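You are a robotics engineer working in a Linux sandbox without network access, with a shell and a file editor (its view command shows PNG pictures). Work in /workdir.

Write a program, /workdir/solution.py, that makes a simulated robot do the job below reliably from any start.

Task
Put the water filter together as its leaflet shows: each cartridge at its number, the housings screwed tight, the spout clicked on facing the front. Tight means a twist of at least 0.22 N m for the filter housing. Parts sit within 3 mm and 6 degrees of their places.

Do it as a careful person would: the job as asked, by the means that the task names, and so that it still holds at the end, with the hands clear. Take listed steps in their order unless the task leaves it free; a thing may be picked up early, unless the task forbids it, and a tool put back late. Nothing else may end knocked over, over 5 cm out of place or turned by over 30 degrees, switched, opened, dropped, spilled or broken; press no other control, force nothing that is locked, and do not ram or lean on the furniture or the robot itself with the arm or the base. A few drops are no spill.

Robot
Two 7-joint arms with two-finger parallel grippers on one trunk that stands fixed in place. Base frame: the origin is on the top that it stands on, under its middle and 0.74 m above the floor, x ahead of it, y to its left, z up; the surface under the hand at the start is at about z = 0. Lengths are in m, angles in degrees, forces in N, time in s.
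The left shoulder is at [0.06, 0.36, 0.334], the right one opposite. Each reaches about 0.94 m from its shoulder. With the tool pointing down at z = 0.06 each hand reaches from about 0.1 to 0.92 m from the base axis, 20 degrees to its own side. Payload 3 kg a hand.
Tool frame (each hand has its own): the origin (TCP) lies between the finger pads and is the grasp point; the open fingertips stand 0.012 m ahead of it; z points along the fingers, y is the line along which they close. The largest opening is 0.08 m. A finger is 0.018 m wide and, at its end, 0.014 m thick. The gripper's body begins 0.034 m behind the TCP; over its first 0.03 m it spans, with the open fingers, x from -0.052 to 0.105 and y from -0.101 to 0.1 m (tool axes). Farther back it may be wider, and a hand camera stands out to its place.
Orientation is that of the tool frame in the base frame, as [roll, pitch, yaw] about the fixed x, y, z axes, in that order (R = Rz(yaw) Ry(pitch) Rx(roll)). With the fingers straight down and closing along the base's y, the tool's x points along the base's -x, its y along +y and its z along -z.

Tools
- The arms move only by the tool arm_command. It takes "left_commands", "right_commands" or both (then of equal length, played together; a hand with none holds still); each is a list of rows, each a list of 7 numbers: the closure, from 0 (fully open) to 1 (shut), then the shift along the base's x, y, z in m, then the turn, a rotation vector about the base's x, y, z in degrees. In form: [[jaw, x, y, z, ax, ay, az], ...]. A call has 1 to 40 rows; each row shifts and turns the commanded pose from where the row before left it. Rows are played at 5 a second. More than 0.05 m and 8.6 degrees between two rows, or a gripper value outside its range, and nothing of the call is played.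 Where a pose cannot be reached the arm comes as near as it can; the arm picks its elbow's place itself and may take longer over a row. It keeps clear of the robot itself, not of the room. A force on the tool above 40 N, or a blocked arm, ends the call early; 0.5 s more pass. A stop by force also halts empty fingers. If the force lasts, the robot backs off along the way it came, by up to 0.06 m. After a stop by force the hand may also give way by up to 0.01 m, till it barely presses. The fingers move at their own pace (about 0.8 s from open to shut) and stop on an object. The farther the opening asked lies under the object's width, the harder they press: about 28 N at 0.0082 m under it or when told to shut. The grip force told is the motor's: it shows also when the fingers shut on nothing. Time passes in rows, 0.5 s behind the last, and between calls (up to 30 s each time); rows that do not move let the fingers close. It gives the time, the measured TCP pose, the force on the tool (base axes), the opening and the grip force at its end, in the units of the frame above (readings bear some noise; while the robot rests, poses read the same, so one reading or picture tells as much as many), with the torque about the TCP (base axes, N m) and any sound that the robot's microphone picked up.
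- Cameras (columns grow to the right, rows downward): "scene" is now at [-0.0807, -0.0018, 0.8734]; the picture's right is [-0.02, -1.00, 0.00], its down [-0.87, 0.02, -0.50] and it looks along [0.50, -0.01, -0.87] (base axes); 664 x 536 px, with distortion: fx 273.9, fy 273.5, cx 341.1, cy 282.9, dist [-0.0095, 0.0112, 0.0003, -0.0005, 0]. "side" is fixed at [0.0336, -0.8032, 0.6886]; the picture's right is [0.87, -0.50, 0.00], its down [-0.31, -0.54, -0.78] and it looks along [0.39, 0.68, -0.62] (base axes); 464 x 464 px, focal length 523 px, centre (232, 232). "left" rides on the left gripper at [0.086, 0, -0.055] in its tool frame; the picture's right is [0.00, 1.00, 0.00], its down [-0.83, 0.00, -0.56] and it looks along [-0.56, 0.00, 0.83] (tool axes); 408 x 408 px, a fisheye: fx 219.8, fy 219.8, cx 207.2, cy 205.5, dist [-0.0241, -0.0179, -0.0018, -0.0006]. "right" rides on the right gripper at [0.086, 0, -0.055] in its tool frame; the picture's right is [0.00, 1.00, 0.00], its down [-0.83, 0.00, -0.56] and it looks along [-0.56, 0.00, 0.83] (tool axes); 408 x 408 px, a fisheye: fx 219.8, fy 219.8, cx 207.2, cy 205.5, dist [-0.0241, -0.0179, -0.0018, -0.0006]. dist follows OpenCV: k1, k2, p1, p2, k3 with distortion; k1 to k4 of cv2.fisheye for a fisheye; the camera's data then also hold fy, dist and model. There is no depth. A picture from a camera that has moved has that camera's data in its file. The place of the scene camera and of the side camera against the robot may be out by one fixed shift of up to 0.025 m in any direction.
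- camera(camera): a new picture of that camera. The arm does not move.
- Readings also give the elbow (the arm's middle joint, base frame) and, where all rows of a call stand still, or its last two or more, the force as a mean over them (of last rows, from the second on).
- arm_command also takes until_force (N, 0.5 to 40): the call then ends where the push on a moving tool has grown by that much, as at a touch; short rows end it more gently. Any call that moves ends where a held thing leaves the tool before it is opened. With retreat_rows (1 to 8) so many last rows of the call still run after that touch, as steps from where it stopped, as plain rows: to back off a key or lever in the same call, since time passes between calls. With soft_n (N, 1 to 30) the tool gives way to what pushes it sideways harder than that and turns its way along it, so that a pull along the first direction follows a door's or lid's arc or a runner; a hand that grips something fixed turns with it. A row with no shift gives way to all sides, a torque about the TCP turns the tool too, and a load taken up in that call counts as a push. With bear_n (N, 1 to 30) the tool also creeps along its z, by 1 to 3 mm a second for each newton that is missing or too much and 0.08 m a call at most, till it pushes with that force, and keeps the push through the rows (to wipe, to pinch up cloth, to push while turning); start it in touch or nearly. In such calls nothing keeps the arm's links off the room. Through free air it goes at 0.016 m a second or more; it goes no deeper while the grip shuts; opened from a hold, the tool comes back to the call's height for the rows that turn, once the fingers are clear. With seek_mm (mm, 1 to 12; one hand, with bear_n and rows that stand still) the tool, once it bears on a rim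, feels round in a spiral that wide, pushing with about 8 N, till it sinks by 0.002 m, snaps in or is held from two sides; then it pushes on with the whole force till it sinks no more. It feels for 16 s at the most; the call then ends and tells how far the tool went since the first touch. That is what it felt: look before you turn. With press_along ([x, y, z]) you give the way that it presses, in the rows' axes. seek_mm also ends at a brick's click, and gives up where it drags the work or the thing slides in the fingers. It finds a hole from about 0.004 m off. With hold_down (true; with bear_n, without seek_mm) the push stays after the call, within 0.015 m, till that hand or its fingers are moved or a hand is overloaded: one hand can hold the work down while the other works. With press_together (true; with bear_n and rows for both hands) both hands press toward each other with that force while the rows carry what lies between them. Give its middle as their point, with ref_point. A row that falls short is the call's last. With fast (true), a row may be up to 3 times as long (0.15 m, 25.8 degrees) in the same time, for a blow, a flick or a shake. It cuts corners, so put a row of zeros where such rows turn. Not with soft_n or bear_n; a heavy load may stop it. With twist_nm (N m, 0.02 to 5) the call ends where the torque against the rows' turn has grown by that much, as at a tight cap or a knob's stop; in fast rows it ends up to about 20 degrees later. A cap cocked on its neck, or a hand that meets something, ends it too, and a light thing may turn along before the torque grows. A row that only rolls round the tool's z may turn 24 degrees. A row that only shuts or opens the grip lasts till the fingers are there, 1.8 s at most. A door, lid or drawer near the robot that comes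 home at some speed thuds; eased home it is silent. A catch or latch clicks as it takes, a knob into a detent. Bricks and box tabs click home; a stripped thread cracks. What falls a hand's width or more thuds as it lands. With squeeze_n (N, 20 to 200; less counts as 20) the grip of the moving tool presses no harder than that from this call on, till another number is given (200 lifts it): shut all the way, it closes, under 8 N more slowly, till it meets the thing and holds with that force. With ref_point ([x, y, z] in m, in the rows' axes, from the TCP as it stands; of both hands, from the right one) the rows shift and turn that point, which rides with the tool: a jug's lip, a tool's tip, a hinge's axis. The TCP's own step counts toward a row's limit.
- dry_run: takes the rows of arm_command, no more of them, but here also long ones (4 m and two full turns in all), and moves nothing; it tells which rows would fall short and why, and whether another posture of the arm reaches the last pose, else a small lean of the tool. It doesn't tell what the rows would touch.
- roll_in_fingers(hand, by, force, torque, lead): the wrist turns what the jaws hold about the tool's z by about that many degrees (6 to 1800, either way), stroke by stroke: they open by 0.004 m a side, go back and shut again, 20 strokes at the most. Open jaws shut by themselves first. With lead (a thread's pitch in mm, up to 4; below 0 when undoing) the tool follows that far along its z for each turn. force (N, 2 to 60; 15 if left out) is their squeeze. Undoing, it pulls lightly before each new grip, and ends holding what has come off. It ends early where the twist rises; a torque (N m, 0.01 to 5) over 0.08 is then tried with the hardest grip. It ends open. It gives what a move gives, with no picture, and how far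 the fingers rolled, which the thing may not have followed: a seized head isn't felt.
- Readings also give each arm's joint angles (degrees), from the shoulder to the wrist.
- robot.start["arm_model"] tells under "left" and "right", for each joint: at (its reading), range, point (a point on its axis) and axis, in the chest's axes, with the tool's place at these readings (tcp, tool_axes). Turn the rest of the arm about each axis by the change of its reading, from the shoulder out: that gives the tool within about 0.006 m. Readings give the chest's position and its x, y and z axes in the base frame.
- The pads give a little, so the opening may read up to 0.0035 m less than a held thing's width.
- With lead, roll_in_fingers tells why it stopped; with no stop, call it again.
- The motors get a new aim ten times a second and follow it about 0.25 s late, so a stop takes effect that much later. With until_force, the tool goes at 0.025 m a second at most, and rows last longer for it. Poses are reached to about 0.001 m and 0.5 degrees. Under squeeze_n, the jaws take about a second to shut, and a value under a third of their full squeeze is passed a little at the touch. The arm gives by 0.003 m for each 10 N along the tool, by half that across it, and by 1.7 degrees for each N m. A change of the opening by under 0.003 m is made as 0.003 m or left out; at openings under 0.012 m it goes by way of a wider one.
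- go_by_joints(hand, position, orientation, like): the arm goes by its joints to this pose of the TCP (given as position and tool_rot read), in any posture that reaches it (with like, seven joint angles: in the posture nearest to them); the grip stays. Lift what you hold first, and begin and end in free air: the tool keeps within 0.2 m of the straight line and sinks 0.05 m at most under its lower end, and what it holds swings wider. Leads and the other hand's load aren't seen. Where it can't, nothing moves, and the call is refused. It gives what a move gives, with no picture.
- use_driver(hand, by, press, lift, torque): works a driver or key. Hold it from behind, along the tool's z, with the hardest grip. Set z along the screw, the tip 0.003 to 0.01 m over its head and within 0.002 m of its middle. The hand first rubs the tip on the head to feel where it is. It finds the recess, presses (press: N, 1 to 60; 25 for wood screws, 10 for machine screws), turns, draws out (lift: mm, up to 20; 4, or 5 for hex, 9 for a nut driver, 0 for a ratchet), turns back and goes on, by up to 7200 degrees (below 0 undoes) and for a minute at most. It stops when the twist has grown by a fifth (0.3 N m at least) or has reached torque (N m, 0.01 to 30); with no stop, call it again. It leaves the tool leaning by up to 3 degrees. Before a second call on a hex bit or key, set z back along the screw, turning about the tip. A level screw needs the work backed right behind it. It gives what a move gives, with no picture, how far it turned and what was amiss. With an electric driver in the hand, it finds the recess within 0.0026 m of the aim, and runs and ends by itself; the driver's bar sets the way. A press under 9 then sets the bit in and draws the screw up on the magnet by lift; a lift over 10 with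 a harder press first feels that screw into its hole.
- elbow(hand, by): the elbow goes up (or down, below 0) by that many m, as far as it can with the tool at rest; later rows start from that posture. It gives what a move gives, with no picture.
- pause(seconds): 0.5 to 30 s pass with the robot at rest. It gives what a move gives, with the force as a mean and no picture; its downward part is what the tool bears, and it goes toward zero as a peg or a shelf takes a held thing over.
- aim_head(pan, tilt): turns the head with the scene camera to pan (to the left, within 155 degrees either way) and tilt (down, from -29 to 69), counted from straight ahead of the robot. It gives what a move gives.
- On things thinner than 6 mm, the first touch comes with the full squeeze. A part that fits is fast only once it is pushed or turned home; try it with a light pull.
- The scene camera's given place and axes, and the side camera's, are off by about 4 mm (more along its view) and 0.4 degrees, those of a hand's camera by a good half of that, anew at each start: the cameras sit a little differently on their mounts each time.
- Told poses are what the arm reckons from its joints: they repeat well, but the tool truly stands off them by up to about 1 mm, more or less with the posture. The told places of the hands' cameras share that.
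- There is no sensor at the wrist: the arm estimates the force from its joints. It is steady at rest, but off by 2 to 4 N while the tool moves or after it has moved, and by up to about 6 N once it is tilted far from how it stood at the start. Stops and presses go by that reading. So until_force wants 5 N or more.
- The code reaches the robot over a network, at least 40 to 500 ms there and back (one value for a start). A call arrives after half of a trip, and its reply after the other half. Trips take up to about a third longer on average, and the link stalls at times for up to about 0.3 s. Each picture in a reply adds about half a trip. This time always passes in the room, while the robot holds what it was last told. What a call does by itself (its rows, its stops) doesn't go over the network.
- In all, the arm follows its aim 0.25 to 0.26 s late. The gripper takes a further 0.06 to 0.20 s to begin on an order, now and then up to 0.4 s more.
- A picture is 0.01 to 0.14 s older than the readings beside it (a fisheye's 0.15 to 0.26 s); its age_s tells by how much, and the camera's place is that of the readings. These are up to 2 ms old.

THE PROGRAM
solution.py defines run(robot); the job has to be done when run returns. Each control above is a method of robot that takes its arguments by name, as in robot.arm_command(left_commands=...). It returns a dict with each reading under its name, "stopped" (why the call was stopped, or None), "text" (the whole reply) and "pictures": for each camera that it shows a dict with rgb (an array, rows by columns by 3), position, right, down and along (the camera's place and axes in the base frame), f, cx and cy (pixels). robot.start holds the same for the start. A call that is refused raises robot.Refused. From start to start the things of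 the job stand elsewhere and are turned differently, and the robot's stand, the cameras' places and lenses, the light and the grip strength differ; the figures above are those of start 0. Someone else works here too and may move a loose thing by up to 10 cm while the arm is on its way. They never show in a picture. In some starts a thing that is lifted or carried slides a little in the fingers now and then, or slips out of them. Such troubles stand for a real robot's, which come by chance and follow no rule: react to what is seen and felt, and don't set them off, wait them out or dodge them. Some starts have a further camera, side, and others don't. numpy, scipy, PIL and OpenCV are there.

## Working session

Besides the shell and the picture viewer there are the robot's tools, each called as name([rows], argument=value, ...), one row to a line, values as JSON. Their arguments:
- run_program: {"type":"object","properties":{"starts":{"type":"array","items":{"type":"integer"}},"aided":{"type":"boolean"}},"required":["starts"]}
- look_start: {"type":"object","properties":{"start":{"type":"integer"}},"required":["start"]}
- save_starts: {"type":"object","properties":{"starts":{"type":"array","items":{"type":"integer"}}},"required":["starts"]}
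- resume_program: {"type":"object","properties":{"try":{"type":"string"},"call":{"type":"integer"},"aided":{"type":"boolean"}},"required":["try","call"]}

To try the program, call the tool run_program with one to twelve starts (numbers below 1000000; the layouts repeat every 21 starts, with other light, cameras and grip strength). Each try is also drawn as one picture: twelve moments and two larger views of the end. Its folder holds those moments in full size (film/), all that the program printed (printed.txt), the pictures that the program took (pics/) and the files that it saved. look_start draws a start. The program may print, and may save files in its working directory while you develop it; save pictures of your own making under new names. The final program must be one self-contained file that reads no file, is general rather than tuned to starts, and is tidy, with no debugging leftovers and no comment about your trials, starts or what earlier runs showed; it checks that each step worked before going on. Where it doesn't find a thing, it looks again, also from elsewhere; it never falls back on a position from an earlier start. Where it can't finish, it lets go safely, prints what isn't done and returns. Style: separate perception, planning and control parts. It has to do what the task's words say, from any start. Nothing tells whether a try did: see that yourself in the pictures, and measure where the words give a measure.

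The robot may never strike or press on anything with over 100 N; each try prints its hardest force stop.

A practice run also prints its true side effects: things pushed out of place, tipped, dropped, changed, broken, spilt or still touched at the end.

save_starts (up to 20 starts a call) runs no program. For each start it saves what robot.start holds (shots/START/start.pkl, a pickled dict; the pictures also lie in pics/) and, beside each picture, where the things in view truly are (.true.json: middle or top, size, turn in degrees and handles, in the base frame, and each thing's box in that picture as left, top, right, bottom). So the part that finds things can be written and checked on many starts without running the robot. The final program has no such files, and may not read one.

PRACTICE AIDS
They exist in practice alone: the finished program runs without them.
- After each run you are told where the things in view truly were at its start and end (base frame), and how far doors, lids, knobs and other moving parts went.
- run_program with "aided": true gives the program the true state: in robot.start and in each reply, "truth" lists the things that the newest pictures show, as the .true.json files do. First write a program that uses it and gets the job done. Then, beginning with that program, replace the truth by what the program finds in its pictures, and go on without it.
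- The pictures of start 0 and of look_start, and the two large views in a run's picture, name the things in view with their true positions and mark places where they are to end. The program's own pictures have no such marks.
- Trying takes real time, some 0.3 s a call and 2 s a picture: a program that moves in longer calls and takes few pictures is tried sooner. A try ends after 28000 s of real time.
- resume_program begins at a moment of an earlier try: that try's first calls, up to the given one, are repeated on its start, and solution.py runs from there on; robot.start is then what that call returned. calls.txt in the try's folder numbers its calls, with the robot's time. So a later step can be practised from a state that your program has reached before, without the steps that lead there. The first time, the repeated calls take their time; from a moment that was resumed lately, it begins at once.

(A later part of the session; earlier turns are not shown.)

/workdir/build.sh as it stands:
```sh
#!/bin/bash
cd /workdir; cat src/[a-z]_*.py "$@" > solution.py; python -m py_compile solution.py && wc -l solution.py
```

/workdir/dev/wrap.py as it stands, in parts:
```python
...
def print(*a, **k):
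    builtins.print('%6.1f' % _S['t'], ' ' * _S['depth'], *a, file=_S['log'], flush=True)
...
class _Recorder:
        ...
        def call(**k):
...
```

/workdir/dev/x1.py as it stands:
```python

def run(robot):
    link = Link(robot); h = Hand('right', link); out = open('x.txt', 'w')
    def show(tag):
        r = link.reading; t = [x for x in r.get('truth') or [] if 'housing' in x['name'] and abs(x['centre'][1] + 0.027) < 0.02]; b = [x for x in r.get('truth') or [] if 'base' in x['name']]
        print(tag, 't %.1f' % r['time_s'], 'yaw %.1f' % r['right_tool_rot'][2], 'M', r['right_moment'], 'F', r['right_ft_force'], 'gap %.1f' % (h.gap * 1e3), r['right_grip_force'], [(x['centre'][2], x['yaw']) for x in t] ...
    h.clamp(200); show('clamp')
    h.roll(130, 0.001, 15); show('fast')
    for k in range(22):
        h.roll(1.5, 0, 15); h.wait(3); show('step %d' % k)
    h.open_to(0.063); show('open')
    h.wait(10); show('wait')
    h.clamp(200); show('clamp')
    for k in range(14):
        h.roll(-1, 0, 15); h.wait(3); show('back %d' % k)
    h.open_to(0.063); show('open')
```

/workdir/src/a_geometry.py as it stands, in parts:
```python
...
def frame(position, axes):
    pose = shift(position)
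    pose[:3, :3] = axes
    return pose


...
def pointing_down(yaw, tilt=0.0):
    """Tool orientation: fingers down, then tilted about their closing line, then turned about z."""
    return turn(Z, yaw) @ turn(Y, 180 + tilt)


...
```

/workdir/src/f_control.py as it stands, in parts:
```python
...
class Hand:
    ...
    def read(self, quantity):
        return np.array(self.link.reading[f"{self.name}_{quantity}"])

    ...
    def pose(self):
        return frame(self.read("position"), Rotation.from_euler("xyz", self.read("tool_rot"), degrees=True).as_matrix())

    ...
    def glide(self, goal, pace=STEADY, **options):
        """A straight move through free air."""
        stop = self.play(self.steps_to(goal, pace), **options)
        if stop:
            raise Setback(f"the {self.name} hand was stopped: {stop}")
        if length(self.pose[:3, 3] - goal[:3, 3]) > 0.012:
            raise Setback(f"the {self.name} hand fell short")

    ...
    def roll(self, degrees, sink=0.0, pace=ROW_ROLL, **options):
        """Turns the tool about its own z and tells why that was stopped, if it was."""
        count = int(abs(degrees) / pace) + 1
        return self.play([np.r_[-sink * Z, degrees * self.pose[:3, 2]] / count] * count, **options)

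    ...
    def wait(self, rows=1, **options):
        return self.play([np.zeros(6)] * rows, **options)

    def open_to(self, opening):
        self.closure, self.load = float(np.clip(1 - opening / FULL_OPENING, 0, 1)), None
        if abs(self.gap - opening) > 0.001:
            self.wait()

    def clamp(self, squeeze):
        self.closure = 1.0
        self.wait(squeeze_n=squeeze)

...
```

```bash
cd /workdir && cat runs/028_start5/x.txt | sed -E 's/ t [0-9.]+//; s/M \[[^,]*, [^,]*, /Mz [/'
```

```text
clamp yaw 29.8 Mz [-0.05] F [2.5, -5.3, -1.2] gap 51.9 40.6 [(0.096, -37.0)] [-90.0]  
fast yaw -100.2 Mz [-0.17] F [2.0, -4.5, -2.0] gap 51.9 40.8 [(0.095, -167.0)] [-90.0]  
step 0 yaw -101.8 Mz [-0.13] F [2.6, -5.0, -2.0] gap 51.9 41.0 [(0.095, -168.0)] [-90.0]  
step 1 yaw -102.9 Mz [-0.06] F [1.8, -4.5, -0.7] gap 51.9 41.1 [(0.095, -170.0)] [-90.0]  
step 2 yaw -104.5 Mz [-0.1] F [1.8, -4.4, -0.9] gap 51.9 41.1 [(0.095, -171.0)] [-90.0]  
step 3 yaw -106.2 Mz [-0.12] F [2.4, -3.8, -1.2] gap 51.9 41.2 [(0.095, -173.0)] [-90.0]  
step 4 yaw -107.7 Mz [-0.08] F [3.0, -3.8, -1.7] gap 51.9 41.2 [(0.095, -174.0)] [-90.0]  
step 5 yaw -109.3 Mz [-0.07] F [1.5, -4.1, -1.0] gap 51.9 40.8 [(0.095, -176.0)] [-90.0]  
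step 6 yaw -110.4 Mz [-0.07] F [1.7, -4.4, -0.4] gap 51.5 39.4 [(0.095, -170.0)] [-90.0]  
step 7 yaw -112.0 Mz [-0.03] F [2.1, -4.4, -1.4] gap 51.5 39.0 [(0.095, -171.0)] [-90.0]  
step 8 yaw -113.5 Mz [-0.08] F [1.8, -4.1, -2.4] gap 51.5 39.2 [(0.095, -173.0)] [-90.0]  
step 9 yaw -115.1 Mz [0.08] F [2.1, -2.5, -3.0] gap 51.5 38.7 [(0.095, -174.0)] [-90.0]  
step 10 yaw -116.7 Mz [-0.09] F [1.1, -2.8, -2.9] gap 51.5 39.3 [(0.095, -176.0)] [-90.0]  
step 11 yaw -118.3 Mz [-0.19] F [1.5, -3.1, -1.4] gap 51.2 37.9 [(0.095, -173.0)] [-90.0]  
step 12 yaw -119.5 Mz [-0.16] F [1.9, -2.4, -1.4] gap 51.2 37.5 [(0.095, -174.0)] [-90.0]  
step 13 yaw -121.0 Mz [-0.11] F [0.9, -1.6, -1.7] gap 51.2 38.0 [(0.095, -175.0)] [-90.0]  
step 14 yaw -122.5 Mz [-0.05] F [1.3, -2.8, -2.2] gap 51.7 39.3 [(0.095, -174.0)] [-90.0]  
step 15 yaw -124.0 Mz [-0.02] F [1.7, -3.3, -1.9] gap 51.7 39.7 [(0.095, -175.0)] [-90.0]  
step 16 yaw -125.6 Mz [-0.2] F [1.8, -1.6, -1.7] gap 51.8 40.1 [(0.095, -175.0)] [-90.0]  
step 17 yaw -127.2 Mz [-0.14] F [2.3, -2.4, -2.6] gap 51.8 40.0 [(0.095, -177.0)] [-90.0]  
step 18 yaw -128.8 Mz [-0.14] F [3.3, -1.9, -1.8] gap 51.9 40.8 [(0.095, -176.0)] [-90.0]  
step 19 yaw -130.3 Mz [0.02] F [1.9, -3.2, -1.2] gap 51.9 41.0 [(0.095, -174.0)] [-90.0]  
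step 20 yaw -131.5 Mz [0.04] F [3.2, -3.3, -1.2] gap 51.9 40.8 [(0.095, -175.0)] [-90.0]  
step 21 yaw -133.1 Mz [-0.19] F [4.0, -4.3, -0.9] gap 51.9 40.2 [(0.095, -174.0)] [-90.0]  
open yaw -133.0 Mz [-0.15] F [0.2, -1.9, -0.9] gap 62.9 0.0 [(0.095, -174.0)] [-90.0]  
wait yaw -133.0 Mz [-0.16] F [0.1, -1.9, -1.0] gap 62.9 0.1 [(0.095, -174.0)] [-90.0]  
clamp yaw -133.0 Mz [-0.19] F [0.4, -2.0, -1.0] gap 51.9 40.2 [(0.095, -174.0)] [-90.0]  
back 0 yaw -132.2 Mz [-0.07] F [3.9, -4.1, -0.8] gap 51.9 41.1 [(0.095, -173.0)] [-90.0]  
back 1 yaw -131.3 Mz [-0.11] F [4.8, -3.9, -1.4] gap 51.9 40.7 [(0.095, -172.0)] [-90.0]  
back 2 yaw -130.3 Mz [-0.12] F [4.4, -4.1, -1.2] gap 51.9 41.1 [(0.095, -171.0)] [-90.0]  
back 3 yaw -129.4 Mz [-0.04] F [3.7, -4.0, -1.6] gap 51.9 41.0 [(0.095, -170.0)] [-90.0]  
back 4 yaw -128.2 Mz [-0.17] F [3.3, -4.2, -2.4] gap 51.9 41.3 [(0.095, -169.0)] [-90.0]  
back 5 yaw -127.3 Mz [-0.22] F [3.6, -4.2, -1.9] gap 51.9 41.1 [(0.095, -168.0)] [-90.0]  
back 6 yaw -126.3 Mz [-0.11] F [3.3, -3.7, -2.2] gap 51.9 41.3 [(0.095, -167.0)] [-90.0]  
back 7 yaw -125.4 Mz [-0.07] F [2.9, -4.1, -0.5] gap 51.9 40.7 [(0.095, -166.0)] [-90.0]  
back 8 yaw -124.2 Mz [-0.15] F [2.2, -3.8, -1.6] gap 51.9 41.5 [(0.095, -165.0)] [-90.0]  
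back 9 yaw -123.3 Mz [-0.15] F [2.4, -3.9, -1.7] gap 51.8 41.1 [(0.095, -164.0)] [-90.0]  
back 10 yaw -122.4 Mz [0.01] F [2.0, -3.6, -1.6] gap 51.8 41.0 [(0.095, -163.0)] [-90.0]  
back 11 yaw -121.2 Mz [-0.06] F [2.2, -3.5, -1.2] gap 51.8 40.9 [(0.095, -162.0)] [-90.0]  
back 12 yaw -120.3 Mz [-0.09] F [2.2, -3.2, -1.3] gap 51.8 40.8 [(0.095, -161.0)] [-90.0]  
back 13 yaw -119.3 Mz [-0.2] F [2.4, -2.8, -1.0] gap 51.8 40.8 [(0.095, -160.0)] [-90.0]  
open yaw -119.2 Mz [-0.17] F [-0.4, 0.2, -1.2] gap 62.9 0.0 [(0.095, -160.0)] [-90.0]  
```

```bash
cd /workdir && grep -l "twist_nm\|roll_in_fingers" dev/e*.py; ls runs | head -40 | tr '\n' ' '; grep -l "roll_in_fingers" runs/*/calls.txt
```

```text
dev/e7.py
dev/e8.py
003_start2 004_start0 005_start0 006_start0 007_start0 008_start0 009_start0 010_start0 011_start0 012_start0 013_start11 013_start3 014_start0 014_start11 014_start14 014_start9 015_start10 015_start14 015_start18 015_start6 016_start0 017_start0 018_start0 018_start21 019_start0 019_start42 020_start22 020_start23 020_start24 020_start27 021_start0 022_start1 022_start11 022_start12 022_start13 022_start15 022_start2 022_start3 022_start4 022_start5 runs/011_start0/calls.txt
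runs/012_start0/calls.txt
```

```bash
cd /workdir && tail -25 dev/e7.py; echo ------; tail -25 dev/e8.py; echo; cut -c1-230 runs/012_start0/printed.txt | tail -42
```

```text
    b.move(L, [0.37, 0.25, 0.25], quiet=True)
    b.move(L, [0.37, 0.14, 0.20], down(-90, -35), jaw=0, quiet=True)
    b.move(R, [0.37, -0.4, 0.25], down(0), jaw=J(0.06), quiet=True)
    x, y = 0.375, -0.506
    b.move(R, [x, y, 0.04], quiet=True); b.move(R, [x, y, 0.0145], step=0.005, quiet=True)
    b.grip(R, 1.0, squeeze_n=25); b.move(R, [x, y, 0.25], quiet=True)
    b.move(R, [0.3695, NY[1], 0.25], quiet=True); b.move(R, [0.3695, NY[1], 0.155], fine=2, quiet=True)
    b.move(R, [0.3695, NY[1], 0.139], step=0.002, quiet=True)
    b.grip(R, 0); b.rel(R, [0, 0, 0.1], quiet=True)
    x, y = 0.53, -0.291
    b.move(R, [x, y, 0.25], jaw=0, quiet=True)
    b.move(R, [x, y, 0.14], quiet=True); b.cam(R)
    b.move(R, [x, y, 0.09], step=0.02, fine=2)
    b.grip(R, 1.0, squeeze_n=200)
    b.move(R, [x, y, 0.29], quiet=True); b.cam(R); b.show('housing', [x, y])
    off = np.array(b.T('housing', [x, y])[0]['centre']) - b.pose(R)[0]; print(off)
    b.move(R, [0.37 - off[0], NY[1] - off[1], 0.29], quiet=True); b.cam(L)
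    b.move(R, [0.37 - off[0], NY[1] - off[1], 0.24], fine=3); b.cam(R); b.cam(L); b.show('housing', [0.37, NY[1]])
    for k in range(12):
        rep = b.rel(R, [0, 0, -0.01], step=0.002, until_force=8, quiet=k < 8)
        if rep['stopped']: break
    b.st(R); b.cam(R); b.cam(L); b.show('housing', [0.37, NY[1]])
    for k in range(4):
        rep = b.take(robot.roll_in_fingers(hand=R, by=180, force=20, torque=0.3, lead=3), show=k == 0); b.sync(R); b.st(R)
        b.cam(R); b.show('housing', [0.37, NY[1]]); b.show('base')
------
        b.grip(R, 1.0, squeeze_n=200)
        for j in range(4):
            rep = b.cmd(R, [[1, 0, 0, -0.003 * 15 / 360, 0, 0, -15]] * 3, twist_nm=0.45); b.st(R)
            if rep['stopped']: done = True; break
        b.cam(R); b.show('housing', [0.37, NY[1]]); b.show('base')
        if done: break
        b.grip(R, J(0.066))
        b.cmd(R, [[J(0.066), 0, 0, 0, 0, 0, 22.5]] * 8)
    for j in range(6):
        rep = b.cmd(R, [[1, 0, 0, 0, 0, 0, -2]] * 2 + [[1, 0, 0, 0, 0, 0, 0]] * 2); b.st(R); b.show('base')
        if abs(rep['right_moment'][2]) > 0.9: break
    b.cam(R); b.show('housing', [0.37, NY[1]]); b.show('base')
    b.grip(R, J(0.066)); b.cam(R); b.show('housing', [0.37, NY[1]]); b.show('base'); b.show('ring')
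    b.rel(R, [0, 0, 0.1], quiet=True)
    b.move(R, [0.4, -0.2, 0.25], down(0), quiet=True)
    b.move(L, [0.42, 0.14, 0.25], down(-90, -35), quiet=True)
    # spout: fingers close across the tube
    ax = np.array([0.5258, -0.0674])
    b.move(R, [*ax, 0.25], down(-36), jaw=J(0.05), quiet=True)
    b.move(R, [*ax, 0.10], quiet=True); b.cam(R)
    b.move(R, [*ax, 0.05], step=0.01, fine=2); b.cam(R)
    b.grip(R, 1.0); b.move(R, [*ax, 0.25], quiet=True); b.cam(R); b.show('spout')
    b.move(R, [0.40, -0.05, 0.27], down(90), quiet=True); b.move(L, [0.40, 0.10, 0.25], quiet=True); b.cam(L)
    b.move(R, [0.40, -0.05, 0.27], down(0), quiet=True); b.cam(L)
    b.move(R, [0.40, -0.07, 0.27], rx(50) @ down(0), quiet=True); b.cam(L); b.show('spout')
```

```bash
cd /workdir && ls runs/012_start0 runs/011_start0; head -22 dev/e8.py; for d in 011 012; do echo "== $d"; f=$(ls runs/${d}_start0/*.txt | grep -v "calls\|printed"); echo $f; done; cut -c1-200 runs/012_start0/log.txt | grep -n "" | sed -n 1,75p
```

```text
runs/011_start0:
calls.txt
film
film.png
log.txt
pics
printed.txt
solution.py

runs/012_start0:
calls.txt
film
film.png
log.txt
pics
printed.txt
solution.py
def run(robot):
    b = Bot(robot); L = 'left'; R = 'right'
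    NY = [0.0115, -0.0785, -0.1685]
    p0 = b.pose(R)[0]
    b.move(R, R=down(90), turn=8.5, quiet=True)
    done = False
    for k in range(4):
        b.grip(R, 1.0, squeeze_n=200)
        for j in range(4):
            rep = b.cmd(R, [[1, 0, 0, -0.003 * 15 / 360, 0, 0, -15]] * 3, twist_nm=0.45); b.st(R)
            if rep['stopped']: done = True; break
        b.cam(R); b.show('housing', [0.37, NY[1]]); b.show('base')
        if done: break
        b.grip(R, J(0.066))
        b.cmd(R, [[J(0.066), 0, 0, 0, 0, 0, 22.5]] * 8)
    for j in range(6):
        rep = b.cmd(R, [[1, 0, 0, 0, 0, 0, -2]] * 2 + [[1, 0, 0, 0, 0, 0, 0]] * 2); b.st(R); b.show('base')
        if abs(rep['right_moment'][2]) > 0.9: break
    b.cam(R); b.show('housing', [0.37, NY[1]]); b.show('base')
    b.grip(R, J(0.066)); b.cam(R); b.show('housing', [0.37, NY[1]]); b.show('base'); b.show('ring')
    b.rel(R, [0, 0, 0.1], quiet=True)
    b.move(R, [0.4, -0.2, 0.25], down(0), quiet=True)
== 011
runs/011_start0/log.txt
== 012
runs/012_start0/log.txt
1:grip r [0.37, -0.0785, 0.1366] [-179.7, 0.0, -89.8] F [-1.6, 1.2, 0.9] M [-0.17, 0.0, -0.07] gap 0.0517 28.2 t 347.0
2: r [0.3702, -0.0787, 0.1362] [-179.7, 0.0, -135.0] F [-1.0, 1.5, -0.5] M [-0.13, -0.02, 0.0] gap 0.0517 28.1 t 348.3
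3: r [0.3702, -0.0789, 0.1359] [-179.7, 0.0, 179.8] F [-0.2, 0.4, 1.4] M [-0.12, 0.16, 0.02] gap 0.0517 27.9 t 349.6
4: r [0.3701, -0.0791, 0.1355] [-179.7, 0.0, 134.8] F [-1.5, -3.2, 0.8] M [-0.06, -0.15, 0.02] gap 0.0517 27.9 t 350.9
5: r [0.3698, -0.0791, 0.135] [-179.8, -0.2, 89.6] F [-2.3, -4.1, 2.1] M [0.18, -0.03, 0.06] gap 0.0517 28.1 t 354.8
6:   truth [('filter ho', [0.37, -0.079, 0.097], 83.0, 0, [0.044, 0.149])]
7:   truth [('water fil', [0.37, -0.094, 0.03], -90.0, 0, [0.0, 0.06])]
8:grip r [0.3698, -0.0792, 0.135] [-179.8, -0.2, 89.4] F [-1.2, 0.6, 0.1] M [-0.12, 0.01, 0.08] gap 0.0656 0.0 t 356.6
9:grip r [0.3699, -0.0782, 0.1352] [-180.0, -0.1, -89.9] F [-1.7, 0.7, 0.4] M [-0.14, -0.29, -0.13] gap 0.0517 27.9 t 360.5
10: r [0.37, -0.0784, 0.1348] [-180.0, -0.1, -135.0] F [-5.3, -2.2, 6.7] M [0.65, 0.41, 0.03] gap 0.0517 28.1 t 361.9
11: r [0.3695, -0.0787, 0.1343] [180.0, -0.1, 180.0] F [3.8, 4.5, -4.4] M [-0.36, 0.03, -0.03] gap 0.0517 27.7 t 363.1
12: r [0.3694, -0.0789, 0.134] [180.0, -0.2, 134.7] F [-3.8, 0.7, 0.8] M [-0.1, -0.2, 0.0] gap 0.0517 27.9 t 364.4
13: r [0.369, -0.0792, 0.1335] [-179.9, -0.2, 90.4] F [-3.9, -3.4, 0.6] M [0.2, -0.04, 0.31] gap 0.0517 27.8 t 365.6
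14:   truth [('filter ho', [0.369, -0.079, 0.095], -97.0, 0, [0.043, 0.147])]
15:   truth [('water fil', [0.369, -0.094, 0.03], -90.0, 0, [0.0, 0.06])]
16:grip r [0.369, -0.0792, 0.1335] [-179.9, -0.1, 90.4] F [0.1, 1.0, 0.6] M [-0.08, -0.01, 0.11] gap 0.0656 0.1 t 367.3
17:grip r [0.3691, -0.0786, 0.1343] [-180.0, -0.1, -89.7] F [-6.2, -1.1, 3.8] M [0.17, 0.15, 0.1] gap 0.0517 27.6 t 371.4
18:  >> stopped in row 2 (right hand): the torque grew by the amount asked; the commanded pose is now the measured one {}
19: r [0.3695, -0.0783, 0.1345] [180.0, 0.1, -95.1] F [-0.2, 2.2, 0.7] M [-0.35, -0.56, -0.43] gap 0.0519 28.0 t 372.4
20:   truth [('filter ho', [0.369, -0.079, 0.095], -99.0, 0, [0.043, 0.147])]
21:   truth [('water fil', [0.369, -0.094, 0.03], -90.0, 0, [0.0, 0.06])]
22: r [0.3696, -0.0782, 0.1344] [-179.9, 0.0, -97.1] F [0.2, 1.4, -0.1] M [-0.15, -0.75, 0.55] gap 0.0519 28.2 t 374.2
23:   truth [('water fil', [0.369, -0.094, 0.03], -90.0, 0, [0.0, 0.06])]
24: r [0.3695, -0.0785, 0.1346] [-179.9, -0.1, -101.1] F [0.3, 0.7, 0.6] M [-0.03, 0.36, 0.89] gap 0.052 27.9 t 375.7
25:   truth [('water fil', [0.369, -0.094, 0.03], -90.0, 0, [0.0, 0.06])]
26: r [0.3696, -0.0784, 0.1347] [-179.9, -0.1, -105.5] F [-1.3, -0.4, 0.3] M [-0.17, -0.67, 0.37] gap 0.0519 27.8 t 377.2
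27:   truth [('water fil', [0.369, -0.094, 0.03], -90.0, 0, [0.0, 0.06])]
28: r [0.3698, -0.0777, 0.1349] [-180.0, 0.0, -109.7] F [1.7, 2.7, 1.5] M [0.15, 0.25, 0.48] gap 0.0513 27.5 t 378.7
29:   truth [('water fil', [0.369, -0.094, 0.03], -90.0, 0, [0.0, 0.06])]
30: r [0.37, -0.0772, 0.1349] [-179.9, 0.1, -112.9] F [3.1, 1.1, 2.3] M [0.39, 0.48, 0.83] gap 0.0512 26.4 t 380.2
31:   truth [('water fil', [0.369, -0.094, 0.03], -90.0, 0, [0.0, 0.06])]
32: r [0.3697, -0.0781, 0.1349] [-180.0, 0.1, -117.0] F [2.5, 2.5, 0.7] M [-0.41, -0.58, 0.3] gap 0.0517 27.7 t 381.7
33:   truth [('water fil', [0.369, -0.094, 0.03], -90.0, 0, [0.0, 0.06])]
34:   truth [('filter ho', [0.369, -0.079, 0.095], -101.0, 0, [0.043, 0.147])]
35:   truth [('water fil', [0.369, -0.094, 0.03], -90.0, 0, [0.0, 0.06])]
36:grip r [0.3691, -0.0785, 0.1341] [-179.9, 0.1, -118.2] F [0.0, 0.8, 0.7] M [-0.14, 0.14, -0.14] gap 0.0656 0.1 t 383.0
37:   truth [('filter ho', [0.369, -0.079, 0.095], -101.0, 0, [0.043, 0.147])]
38:   truth [('water fil', [0.369, -0.094, 0.03], -90.0, 0, [0.0, 0.06])]
39:   truth [('sealing r', [0.368, 0.011, 0.049], -93.0, 18, [0.036, 0.062]), ('sealing r', [0.369, -0.079, 0.04], -77.0, 0, [0.038, 0.043]), ('sealing r', [0.368, -0.17, 0.05], -96.0, 21, [0.034, 0.066]
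40: r [0.5257, -0.0677, 0.0507] [-180.0, -0.1, 144.8] F [-1.6, 0.4, 1.2] M [-0.01, -0.15, 0.02] gap 0.0496 0.1 t 394.9
41:grip r [0.5257, -0.0677, 0.0507] [-180.0, -0.1, 144.8] F [-1.6, 0.5, 1.2] M [0.03, -0.2, -0.03] gap 0.0219 27.8 t 396.4
42:   truth [('filter sp', [0.505, -0.052, 0.231], -126.0, 0, [0.2, 0.263])]
43:   truth [('filter sp', [0.376, -0.056, 0.258], -91.0, 50, [0.226, 0.29])]
```

```bash
cd /workdir && python - <<'E'
s=open('/workdir/dev/x1.py').read()
s=s[:s.index("    h.clamp(200); show('clamp')")]+'''    def yaw():
        return [x for x in link.reading['truth'] if 'housing' in x['name'] and abs(x['centre'][1] + 0.027) < 0.02][0]['yaw']
    def undo(n=8):
        h.clamp(200); ms = []
        for k in range(n):
            h.roll(-0.5, 0, 15); ms.append('%.2f/%d' % (link.reading['right_moment'][2], yaw()))
        print('  undo', *ms, file=out)
        h.roll(-((-160 - yaw() + 180) % 360 - 180), 0, 5); show('undone')
    h.clamp(200); h.roll(123, 0.001, 15); show('fast')
    r = link.call('roll_in_fingers', hand='right', by=60, force=20, torque=0.3, lead=3); show('rif'); print({k: v for k, v in r.items() if not k.startswith(('left', 'right_', 'chest', 'truth', 'text', 'pict', 'head'))}, file=out)
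    h.closure = 1 - 0.063 / 0.08; undo()
    for pace, tw in ((1, 0.3), (2, 0.3), (4, 0.3), (8, 0.3), (4, 0.6), (4, None)):
        h.open_to(0.063); h.glide(frame(h.pose[:3, 3], pointing_down(100)[:3, :3])); h.clamp(200)
        h.roll(32, 0, pace, **({'twist_nm': tw} if tw else {})); show('pace %s tw %s' % (pace, tw))
        h.wait(5); show('  wait')
        h.open_to(0.063); show('  open')
        undo()
    h.open_to(0.063); show('open')
'''
open('/workdir/dev/x1.py','w').write(s)
E
./build.sh dev/x1.py
```

```text
1978 solution.py
```

resume_program(try="runs/026_start5", call=475, aided=true)

```text
start 5: the program crashed; ended at 790 s after 8 calls; force stops 0; side effects: filter bowl1 is still touched; picture: runs/029_start5/film.png
truly, at the start (base frame, m): sealing ring middle [0.327, 0.199, 0.021], turned -91.0 degrees; sediment cartridge middle [0.413, 0.285, 0.048], turned -106.0 degrees; end cap middle [0.241, -0.348, 0.007], turned 11.0 degrees; sealing ring middle [0.399, 0.198, 0.021], turned -91.0 degrees; carbon cartridge middle [0.236, 0.307, 0.048], turned 165.0 degrees; end cap middle [0.187, -0.227, 0.007], turned 93.0 degrees; sealing ring middle [0.471, 0.197, 0.021], turned -91.0 degrees; block cartridge middle [0.332, 0.479, 0.048], turned 36.0 degrees; end cap middle [0.218, -0.506, 0.007], turned 27.0 degrees; filter housing middle [0.299, -0.277, 0.052], turned -105.0 degrees; filter housing middle [0.387, -0.263, 0.052], turned -87.0 degrees; filter housing middle [0.518, -0.205, 0.026], turned 15.0 degrees; filter spout middle [0.485, -0.11, 0.031], turned -143.0 degrees; filter leaflet middle [0.641, 0.067, 0.133], turned -91.0 degrees; seal rest middle [0.399, 0.198, 0.009], turned -91.0 degrees
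truly, at the end (base frame, m): sealing ring middle [0.316, -0.117, 0.041], turned -178.0 degrees; sediment cartridge middle [0.315, 0.062, 0.086], turned -136.0 degrees; sealing ring middle [0.316, -0.028, 0.041], turned -107.0 degrees; carbon cartridge middle [0.315, -0.027, 0.086], turned 180.0 degrees; end cap middle [0.317, -0.117, 0.132], turned 107.0 degrees; sealing ring middle [0.316, 0.062, 0.04], turned -136.0 degrees; block cartridge middle [0.317, -0.118, 0.086], turned -99.0 degrees; filter housing middle [0.316, -0.027, 0.095], turned -179.0 degrees; filter housing middle [0.315, 0.063, 0.095], turned -48.0 degrees; filter housing middle [0.518, -0.205, 0.026], turned 15.0 degrees; filter spout middle [0.485, -0.11, 0.031], turned -143.0 degrees; water filter base middle [0.316, -0.042, 0.03], turned -90.0 degrees; seal rest middle [0.4, 0.198, 0.009], turned -91.0 degrees; filter leaflet middle [0.641, 0.067, 0.133], turned -91.0 degrees
Traceback (most recent call last):
  File "solution.py", line 1971, in run
    h.closure = 1 - 0.063 / 0.08; undo()
                                  ~~~~^^
  File "solution.py", line 1966, in undo
    h.roll(-0.5, 0, 15); ms.append('%.2f/%d' % (link.reading['right_moment'][2], yaw()))
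                                                                                 ~~~^^
  File "solution.py", line 1962, in yaw
    return [x for x in link.reading['truth'] if 'housing' in x['name'] and abs(x['centre'][1] + 0.027) < 0.02][0]['yaw']
           ~~~~~~~~~~~~~~~~~~~~~~~~~~~~~~~~~~~~~~~~~~~~~~~~~~~~~~~~~~~~~~~~~~~~~~~~~~~~~~~~~~~~~~~~~~~~~~~~~~~^^^
IndexError: list index out of range
```

```bash
cd /workdir && cat runs/029_start5/x.txt | sed -E 's/ t [0-9.]+//; s/M \[[^,]*, [^,]*, /Mz [/; s/stopped in row/STOP/; s/\(right hand\)//'; tail -3 runs/029_start5/printed.txt
```

```text
fast yaw -93.4 Mz [-0.25] F [2.5, -4.4, -1.7] gap 51.9 40.8 [(0.095, -160.0)] [-90.0]  
rif yaw -119.0 Mz [-0.08] F [-0.8, -0.9, -2.4] gap 79.9 0.0 [(0.095, 180.0)] [-90.0] the twist at the wrist rose to the torque asked for 
{'stopped': 'the twist at the wrist rose to the torque asked for', 'time_s': 785.3, 'fingers rolled': 21.0, 'strokes': 2}
    return [x for x in link.reading['truth'] if 'housing' in x['name'] and abs(x['centre'][1] + 0.027) < 0.02][0]['yaw']
           ~~~~~~~~~~~~~~~~~~~~~~~~~~~~~~~~~~~~~~~~~~~~~~~~~~~~~~~~~~~~~~~~~~~~~~~~~~~~~~~~~~~~~~~~~~~~~~~~~~~^^^
IndexError: list index out of range
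```

```bash
cd /workdir && python - <<'E'
s=open('/workdir/dev/x1.py').read()
s=s.replace('''        return [x for x in link.reading['truth'] if 'housing' in x['name'] and abs(x['centre'][1] + 0.027) < 0.02][0]['yaw']''','''        t = [x for x in link.reading['truth'] if 'housing' in x['name'] and abs(x['centre'][1] + 0.027) < 0.02]
        t = t or [x for x in robot.camera(camera='right')['truth'] if 'housing' in x['name'] and abs(x['centre'][1] + 0.027) < 0.02]
        return t[0]['yaw'] if t else 999''')
s=s.replace("[(x['centre'][2], x['yaw']) for x in t]","yaw()")
open('/workdir/dev/x1.py','w').write(s)
E
./build.sh dev/x1.py
```

```text
1980 solution.py
```

resume_program(try="runs/026_start5", call=475, aided=true)

```text
start 5: the program ran to its end; ended at 916 s after 111 calls; force stops 0; side effects: none; picture: runs/030_start5/film.png
truly, at the start (base frame, m): sealing ring middle [0.327, 0.199, 0.021], turned -91.0 degrees; sediment cartridge middle [0.413, 0.285, 0.048], turned -106.0 degrees; end cap middle [0.241, -0.348, 0.007], turned 11.0 degrees; sealing ring middle [0.399, 0.198, 0.021], turned -91.0 degrees; carbon cartridge middle [0.236, 0.307, 0.048], turned 165.0 degrees; end cap middle [0.187, -0.227, 0.007], turned 93.0 degrees; sealing ring middle [0.471, 0.197, 0.021], turned -91.0 degrees; block cartridge middle [0.332, 0.479, 0.048], turned 36.0 degrees; end cap middle [0.218, -0.506, 0.007], turned 27.0 degrees; filter housing middle [0.299, -0.277, 0.052], turned -105.0 degrees; filter housing middle [0.387, -0.263, 0.052], turned -87.0 degrees; filter housing middle [0.518, -0.205, 0.026], turned 15.0 degrees; filter spout middle [0.485, -0.11, 0.031], turned -143.0 degrees; filter leaflet middle [0.641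, 0.067, 0.133], turned -91.0 degrees; seal rest middle [0.399, 0.198, 0.009], turned -91.0 degrees
truly, at the end (base frame, m): sealing ring middle [0.317, -0.117, 0.041], turned -178.0 degrees; sediment cartridge middle [0.315, 0.063, 0.086], turned -136.0 degrees; sealing ring middle [0.316, -0.028, 0.041], turned -104.0 degrees; carbon cartridge middle [0.315, -0.027, 0.086], turned 178.0 degrees; end cap middle [0.315, -0.117, 0.132], turned 107.0 degrees; sealing ring middle [0.316, 0.062, 0.041], turned -136.0 degrees; block cartridge middle [0.316, -0.118, 0.086], turned -99.0 degrees; filter housing middle [0.316, -0.027, 0.095], turned -159.0 degrees; filter housing middle [0.315, 0.063, 0.095], turned -48.0 degrees; filter housing middle [0.518, -0.205, 0.026], turned 15.0 degrees; filter spout middle [0.485, -0.11, 0.031], turned -143.0 degrees; water filter base middle [0.316, -0.042, 0.03], turned -90.0 degrees; seal rest middle [0.4, 0.198, 0.009], turned -91.0 degrees; filter leaflet middle [0.641, 0.067, 0.133], turned -91.0 degrees
```

```bash
cd /workdir && cat runs/030_start5/x.txt | sed -E 's/ t [0-9.]+//; s/M \[[^,]*, [^,]*, /Mz [/; s/stopped in row/STOP/; s/\(right hand\)//'; tail -3 runs/030_start5/printed.txt
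```

```text
fast yaw -93.4 Mz [-0.25] F [2.5, -4.4, -1.7] gap 51.9 40.8 -160.0 [-90.0]  
rif yaw -119.0 Mz [-0.08] F [-0.8, -0.9, -2.4] gap 79.9 0.0 180.0 [-90.0] the twist at the wrist rose to the torque asked for 
{'stopped': 'the twist at the wrist rose to the torque asked for', 'time_s': 785.3, 'fingers rolled': 21.0, 'strokes': 2}
  undo -0.21/180 -0.26/-180 -0.10/-179 -0.15/-179 -0.12/-178 -0.20/-178 -0.21/-177 -0.06/-177
undone yaw -98.2 Mz [-0.11] F [-1.0, -1.7, -1.2] gap 51.2 40.9 -160.0 [-90.0]  
pace 1 tw 0.3 yaw -102.4 Mz [-0.17] F [-1.4, -0.4, -1.2] gap 50.7 40.6 178.0 [-90.0] STOP 25 : the torque grew by the amoun 
  wait yaw -102.1 Mz [-0.19] F [-0.3, -0.3, -1.2] gap 50.7 40.7 178.0 [-90.0]  
  open yaw -102.1 Mz [-0.08] F [-1.5, -0.4, -1.2] gap 62.7 0.0 178.0 [-90.0]  
  undo -0.19/178 -0.28/179 -0.24/179 -0.10/180 -0.17/-180 -0.10/-179 -0.11/-179 -0.15/-178
undone yaw -80.1 Mz [-0.01] F [-1.1, -1.8, -0.4] gap 50.7 41.0 -160.0 [-90.0]  
pace 2 tw 0.3 yaw -102.7 Mz [0.04] F [-3.2, -1.6, 0.7] gap 50.8 40.7 178.0 [-90.0] STOP 13 : the torque grew by the amoun 
  wait yaw -102.5 Mz [-0.25] F [-0.4, -0.5, -2.0] gap 50.8 41.0 178.0 [-90.0]  
  open yaw -102.5 Mz [-0.08] F [-1.5, -0.9, -1.9] gap 62.9 0.1 178.0 [-90.0]  
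  undo -0.13/178 -0.20/179 -0.22/180 -0.14/-180 -0.17/-179 -0.14/-179 -0.13/-178 -0.04/-178
undone yaw -80.4 Mz [-0.26] F [-0.2, -0.7, -1.6] gap 50.8 41.3 -160.0 [-90.0]  
pace 4 tw 0.3 yaw -103.6 Mz [-0.47] F [-0.5, -1.0, -1.6] gap 50.8 40.9 177.0 [-90.0] STOP 8 : the torque grew by the amount 
  wait yaw -103.2 Mz [0.02] F [-1.8, -1.4, 1.5] gap 50.8 41.2 177.0 [-90.0]  
  open yaw -103.2 Mz [-0.11] F [-0.3, -1.0, -1.5] gap 62.9 0.1 177.0 [-90.0]  
  undo -0.35/177 -0.36/178 -0.32/179 -0.21/179 -0.12/180 -0.11/-180 -0.22/-179 -0.08/-179
undone yaw -80.2 Mz [-0.11] F [-0.1, -0.4, 0.0] gap 50.8 41.5 -160.0 [-90.0]  
pace 8 tw 0.3 yaw -105.9 Mz [-0.44] F [0.3, 0.6, -0.6] gap 50.8 40.7 175.0 [-90.0] STOP 5 : the torque grew by the amount 
  wait yaw -105.1 Mz [-0.26] F [0.4, 0.5, -0.5] gap 50.8 41.0 176.0 [-90.0]  
  open yaw -105.1 Mz [-0.01] F [-0.9, -0.2, -0.5] gap 62.9 0.2 176.0 [-90.0]  
  undo -0.03/177 -0.26/177 0.06/178 -0.22/178 -0.20/179 -0.06/179 -0.01/180 -0.06/-180
undone yaw -81.0 Mz [-0.06] F [-1.4, -1.3, -0.3] gap 50.8 41.0 -160.0 [-90.0]  
pace 4 tw 0.6 yaw -107.3 Mz [-0.17] F [-3.5, -0.4, 1.4] gap 50.8 40.7 174.0 [-90.0] STOP 9 : the torque grew by the amount 
  wait yaw -107.0 Mz [-0.56] F [-0.7, 0.0, -1.7] gap 50.8 41.6 174.0 [-90.0]  
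  open yaw -106.5 Mz [-0.19] F [-1.0, -0.1, -1.5] gap 62.9 0.1 174.0 [-90.0]  
  undo -0.65/174 -0.32/174 -0.36/175 -0.55/176 -0.52/176 -0.48/177 -0.17/177 -0.34/178
undone yaw -80.6 Mz [-0.06] F [-0.4, -1.9, -0.3] gap 50.8 40.4 -160.0 [-90.0]  
pace 4 tw None yaw -110.0 Mz [1.02] F [-0.5, -1.8, -0.1] gap 50.8 40.7 171.0 [-90.0]  
  wait yaw -111.0 Mz [0.64] F [-2.0, -1.7, 0.8] gap 50.8 40.3 171.0 [-90.0]  
  open yaw -112.0 Mz [-0.17] F [-1.3, -1.8, -1.8] gap 62.9 0.1 171.0 [-90.0]  
  undo -0.08/171 -0.48/171 -0.49/171 -0.61/171 -0.18/171 -0.15/171 -0.34/172 -0.37/172
undone yaw -79.9 Mz [-0.1] F [-2.0, -0.4, -1.6] gap 50.8 40.9 -159.0 [-90.0]  
open yaw -79.9 Mz [-0.03] F [-1.8, -0.1, -1.8] gap 62.9 0.0 -159.0 [-90.0]  
```

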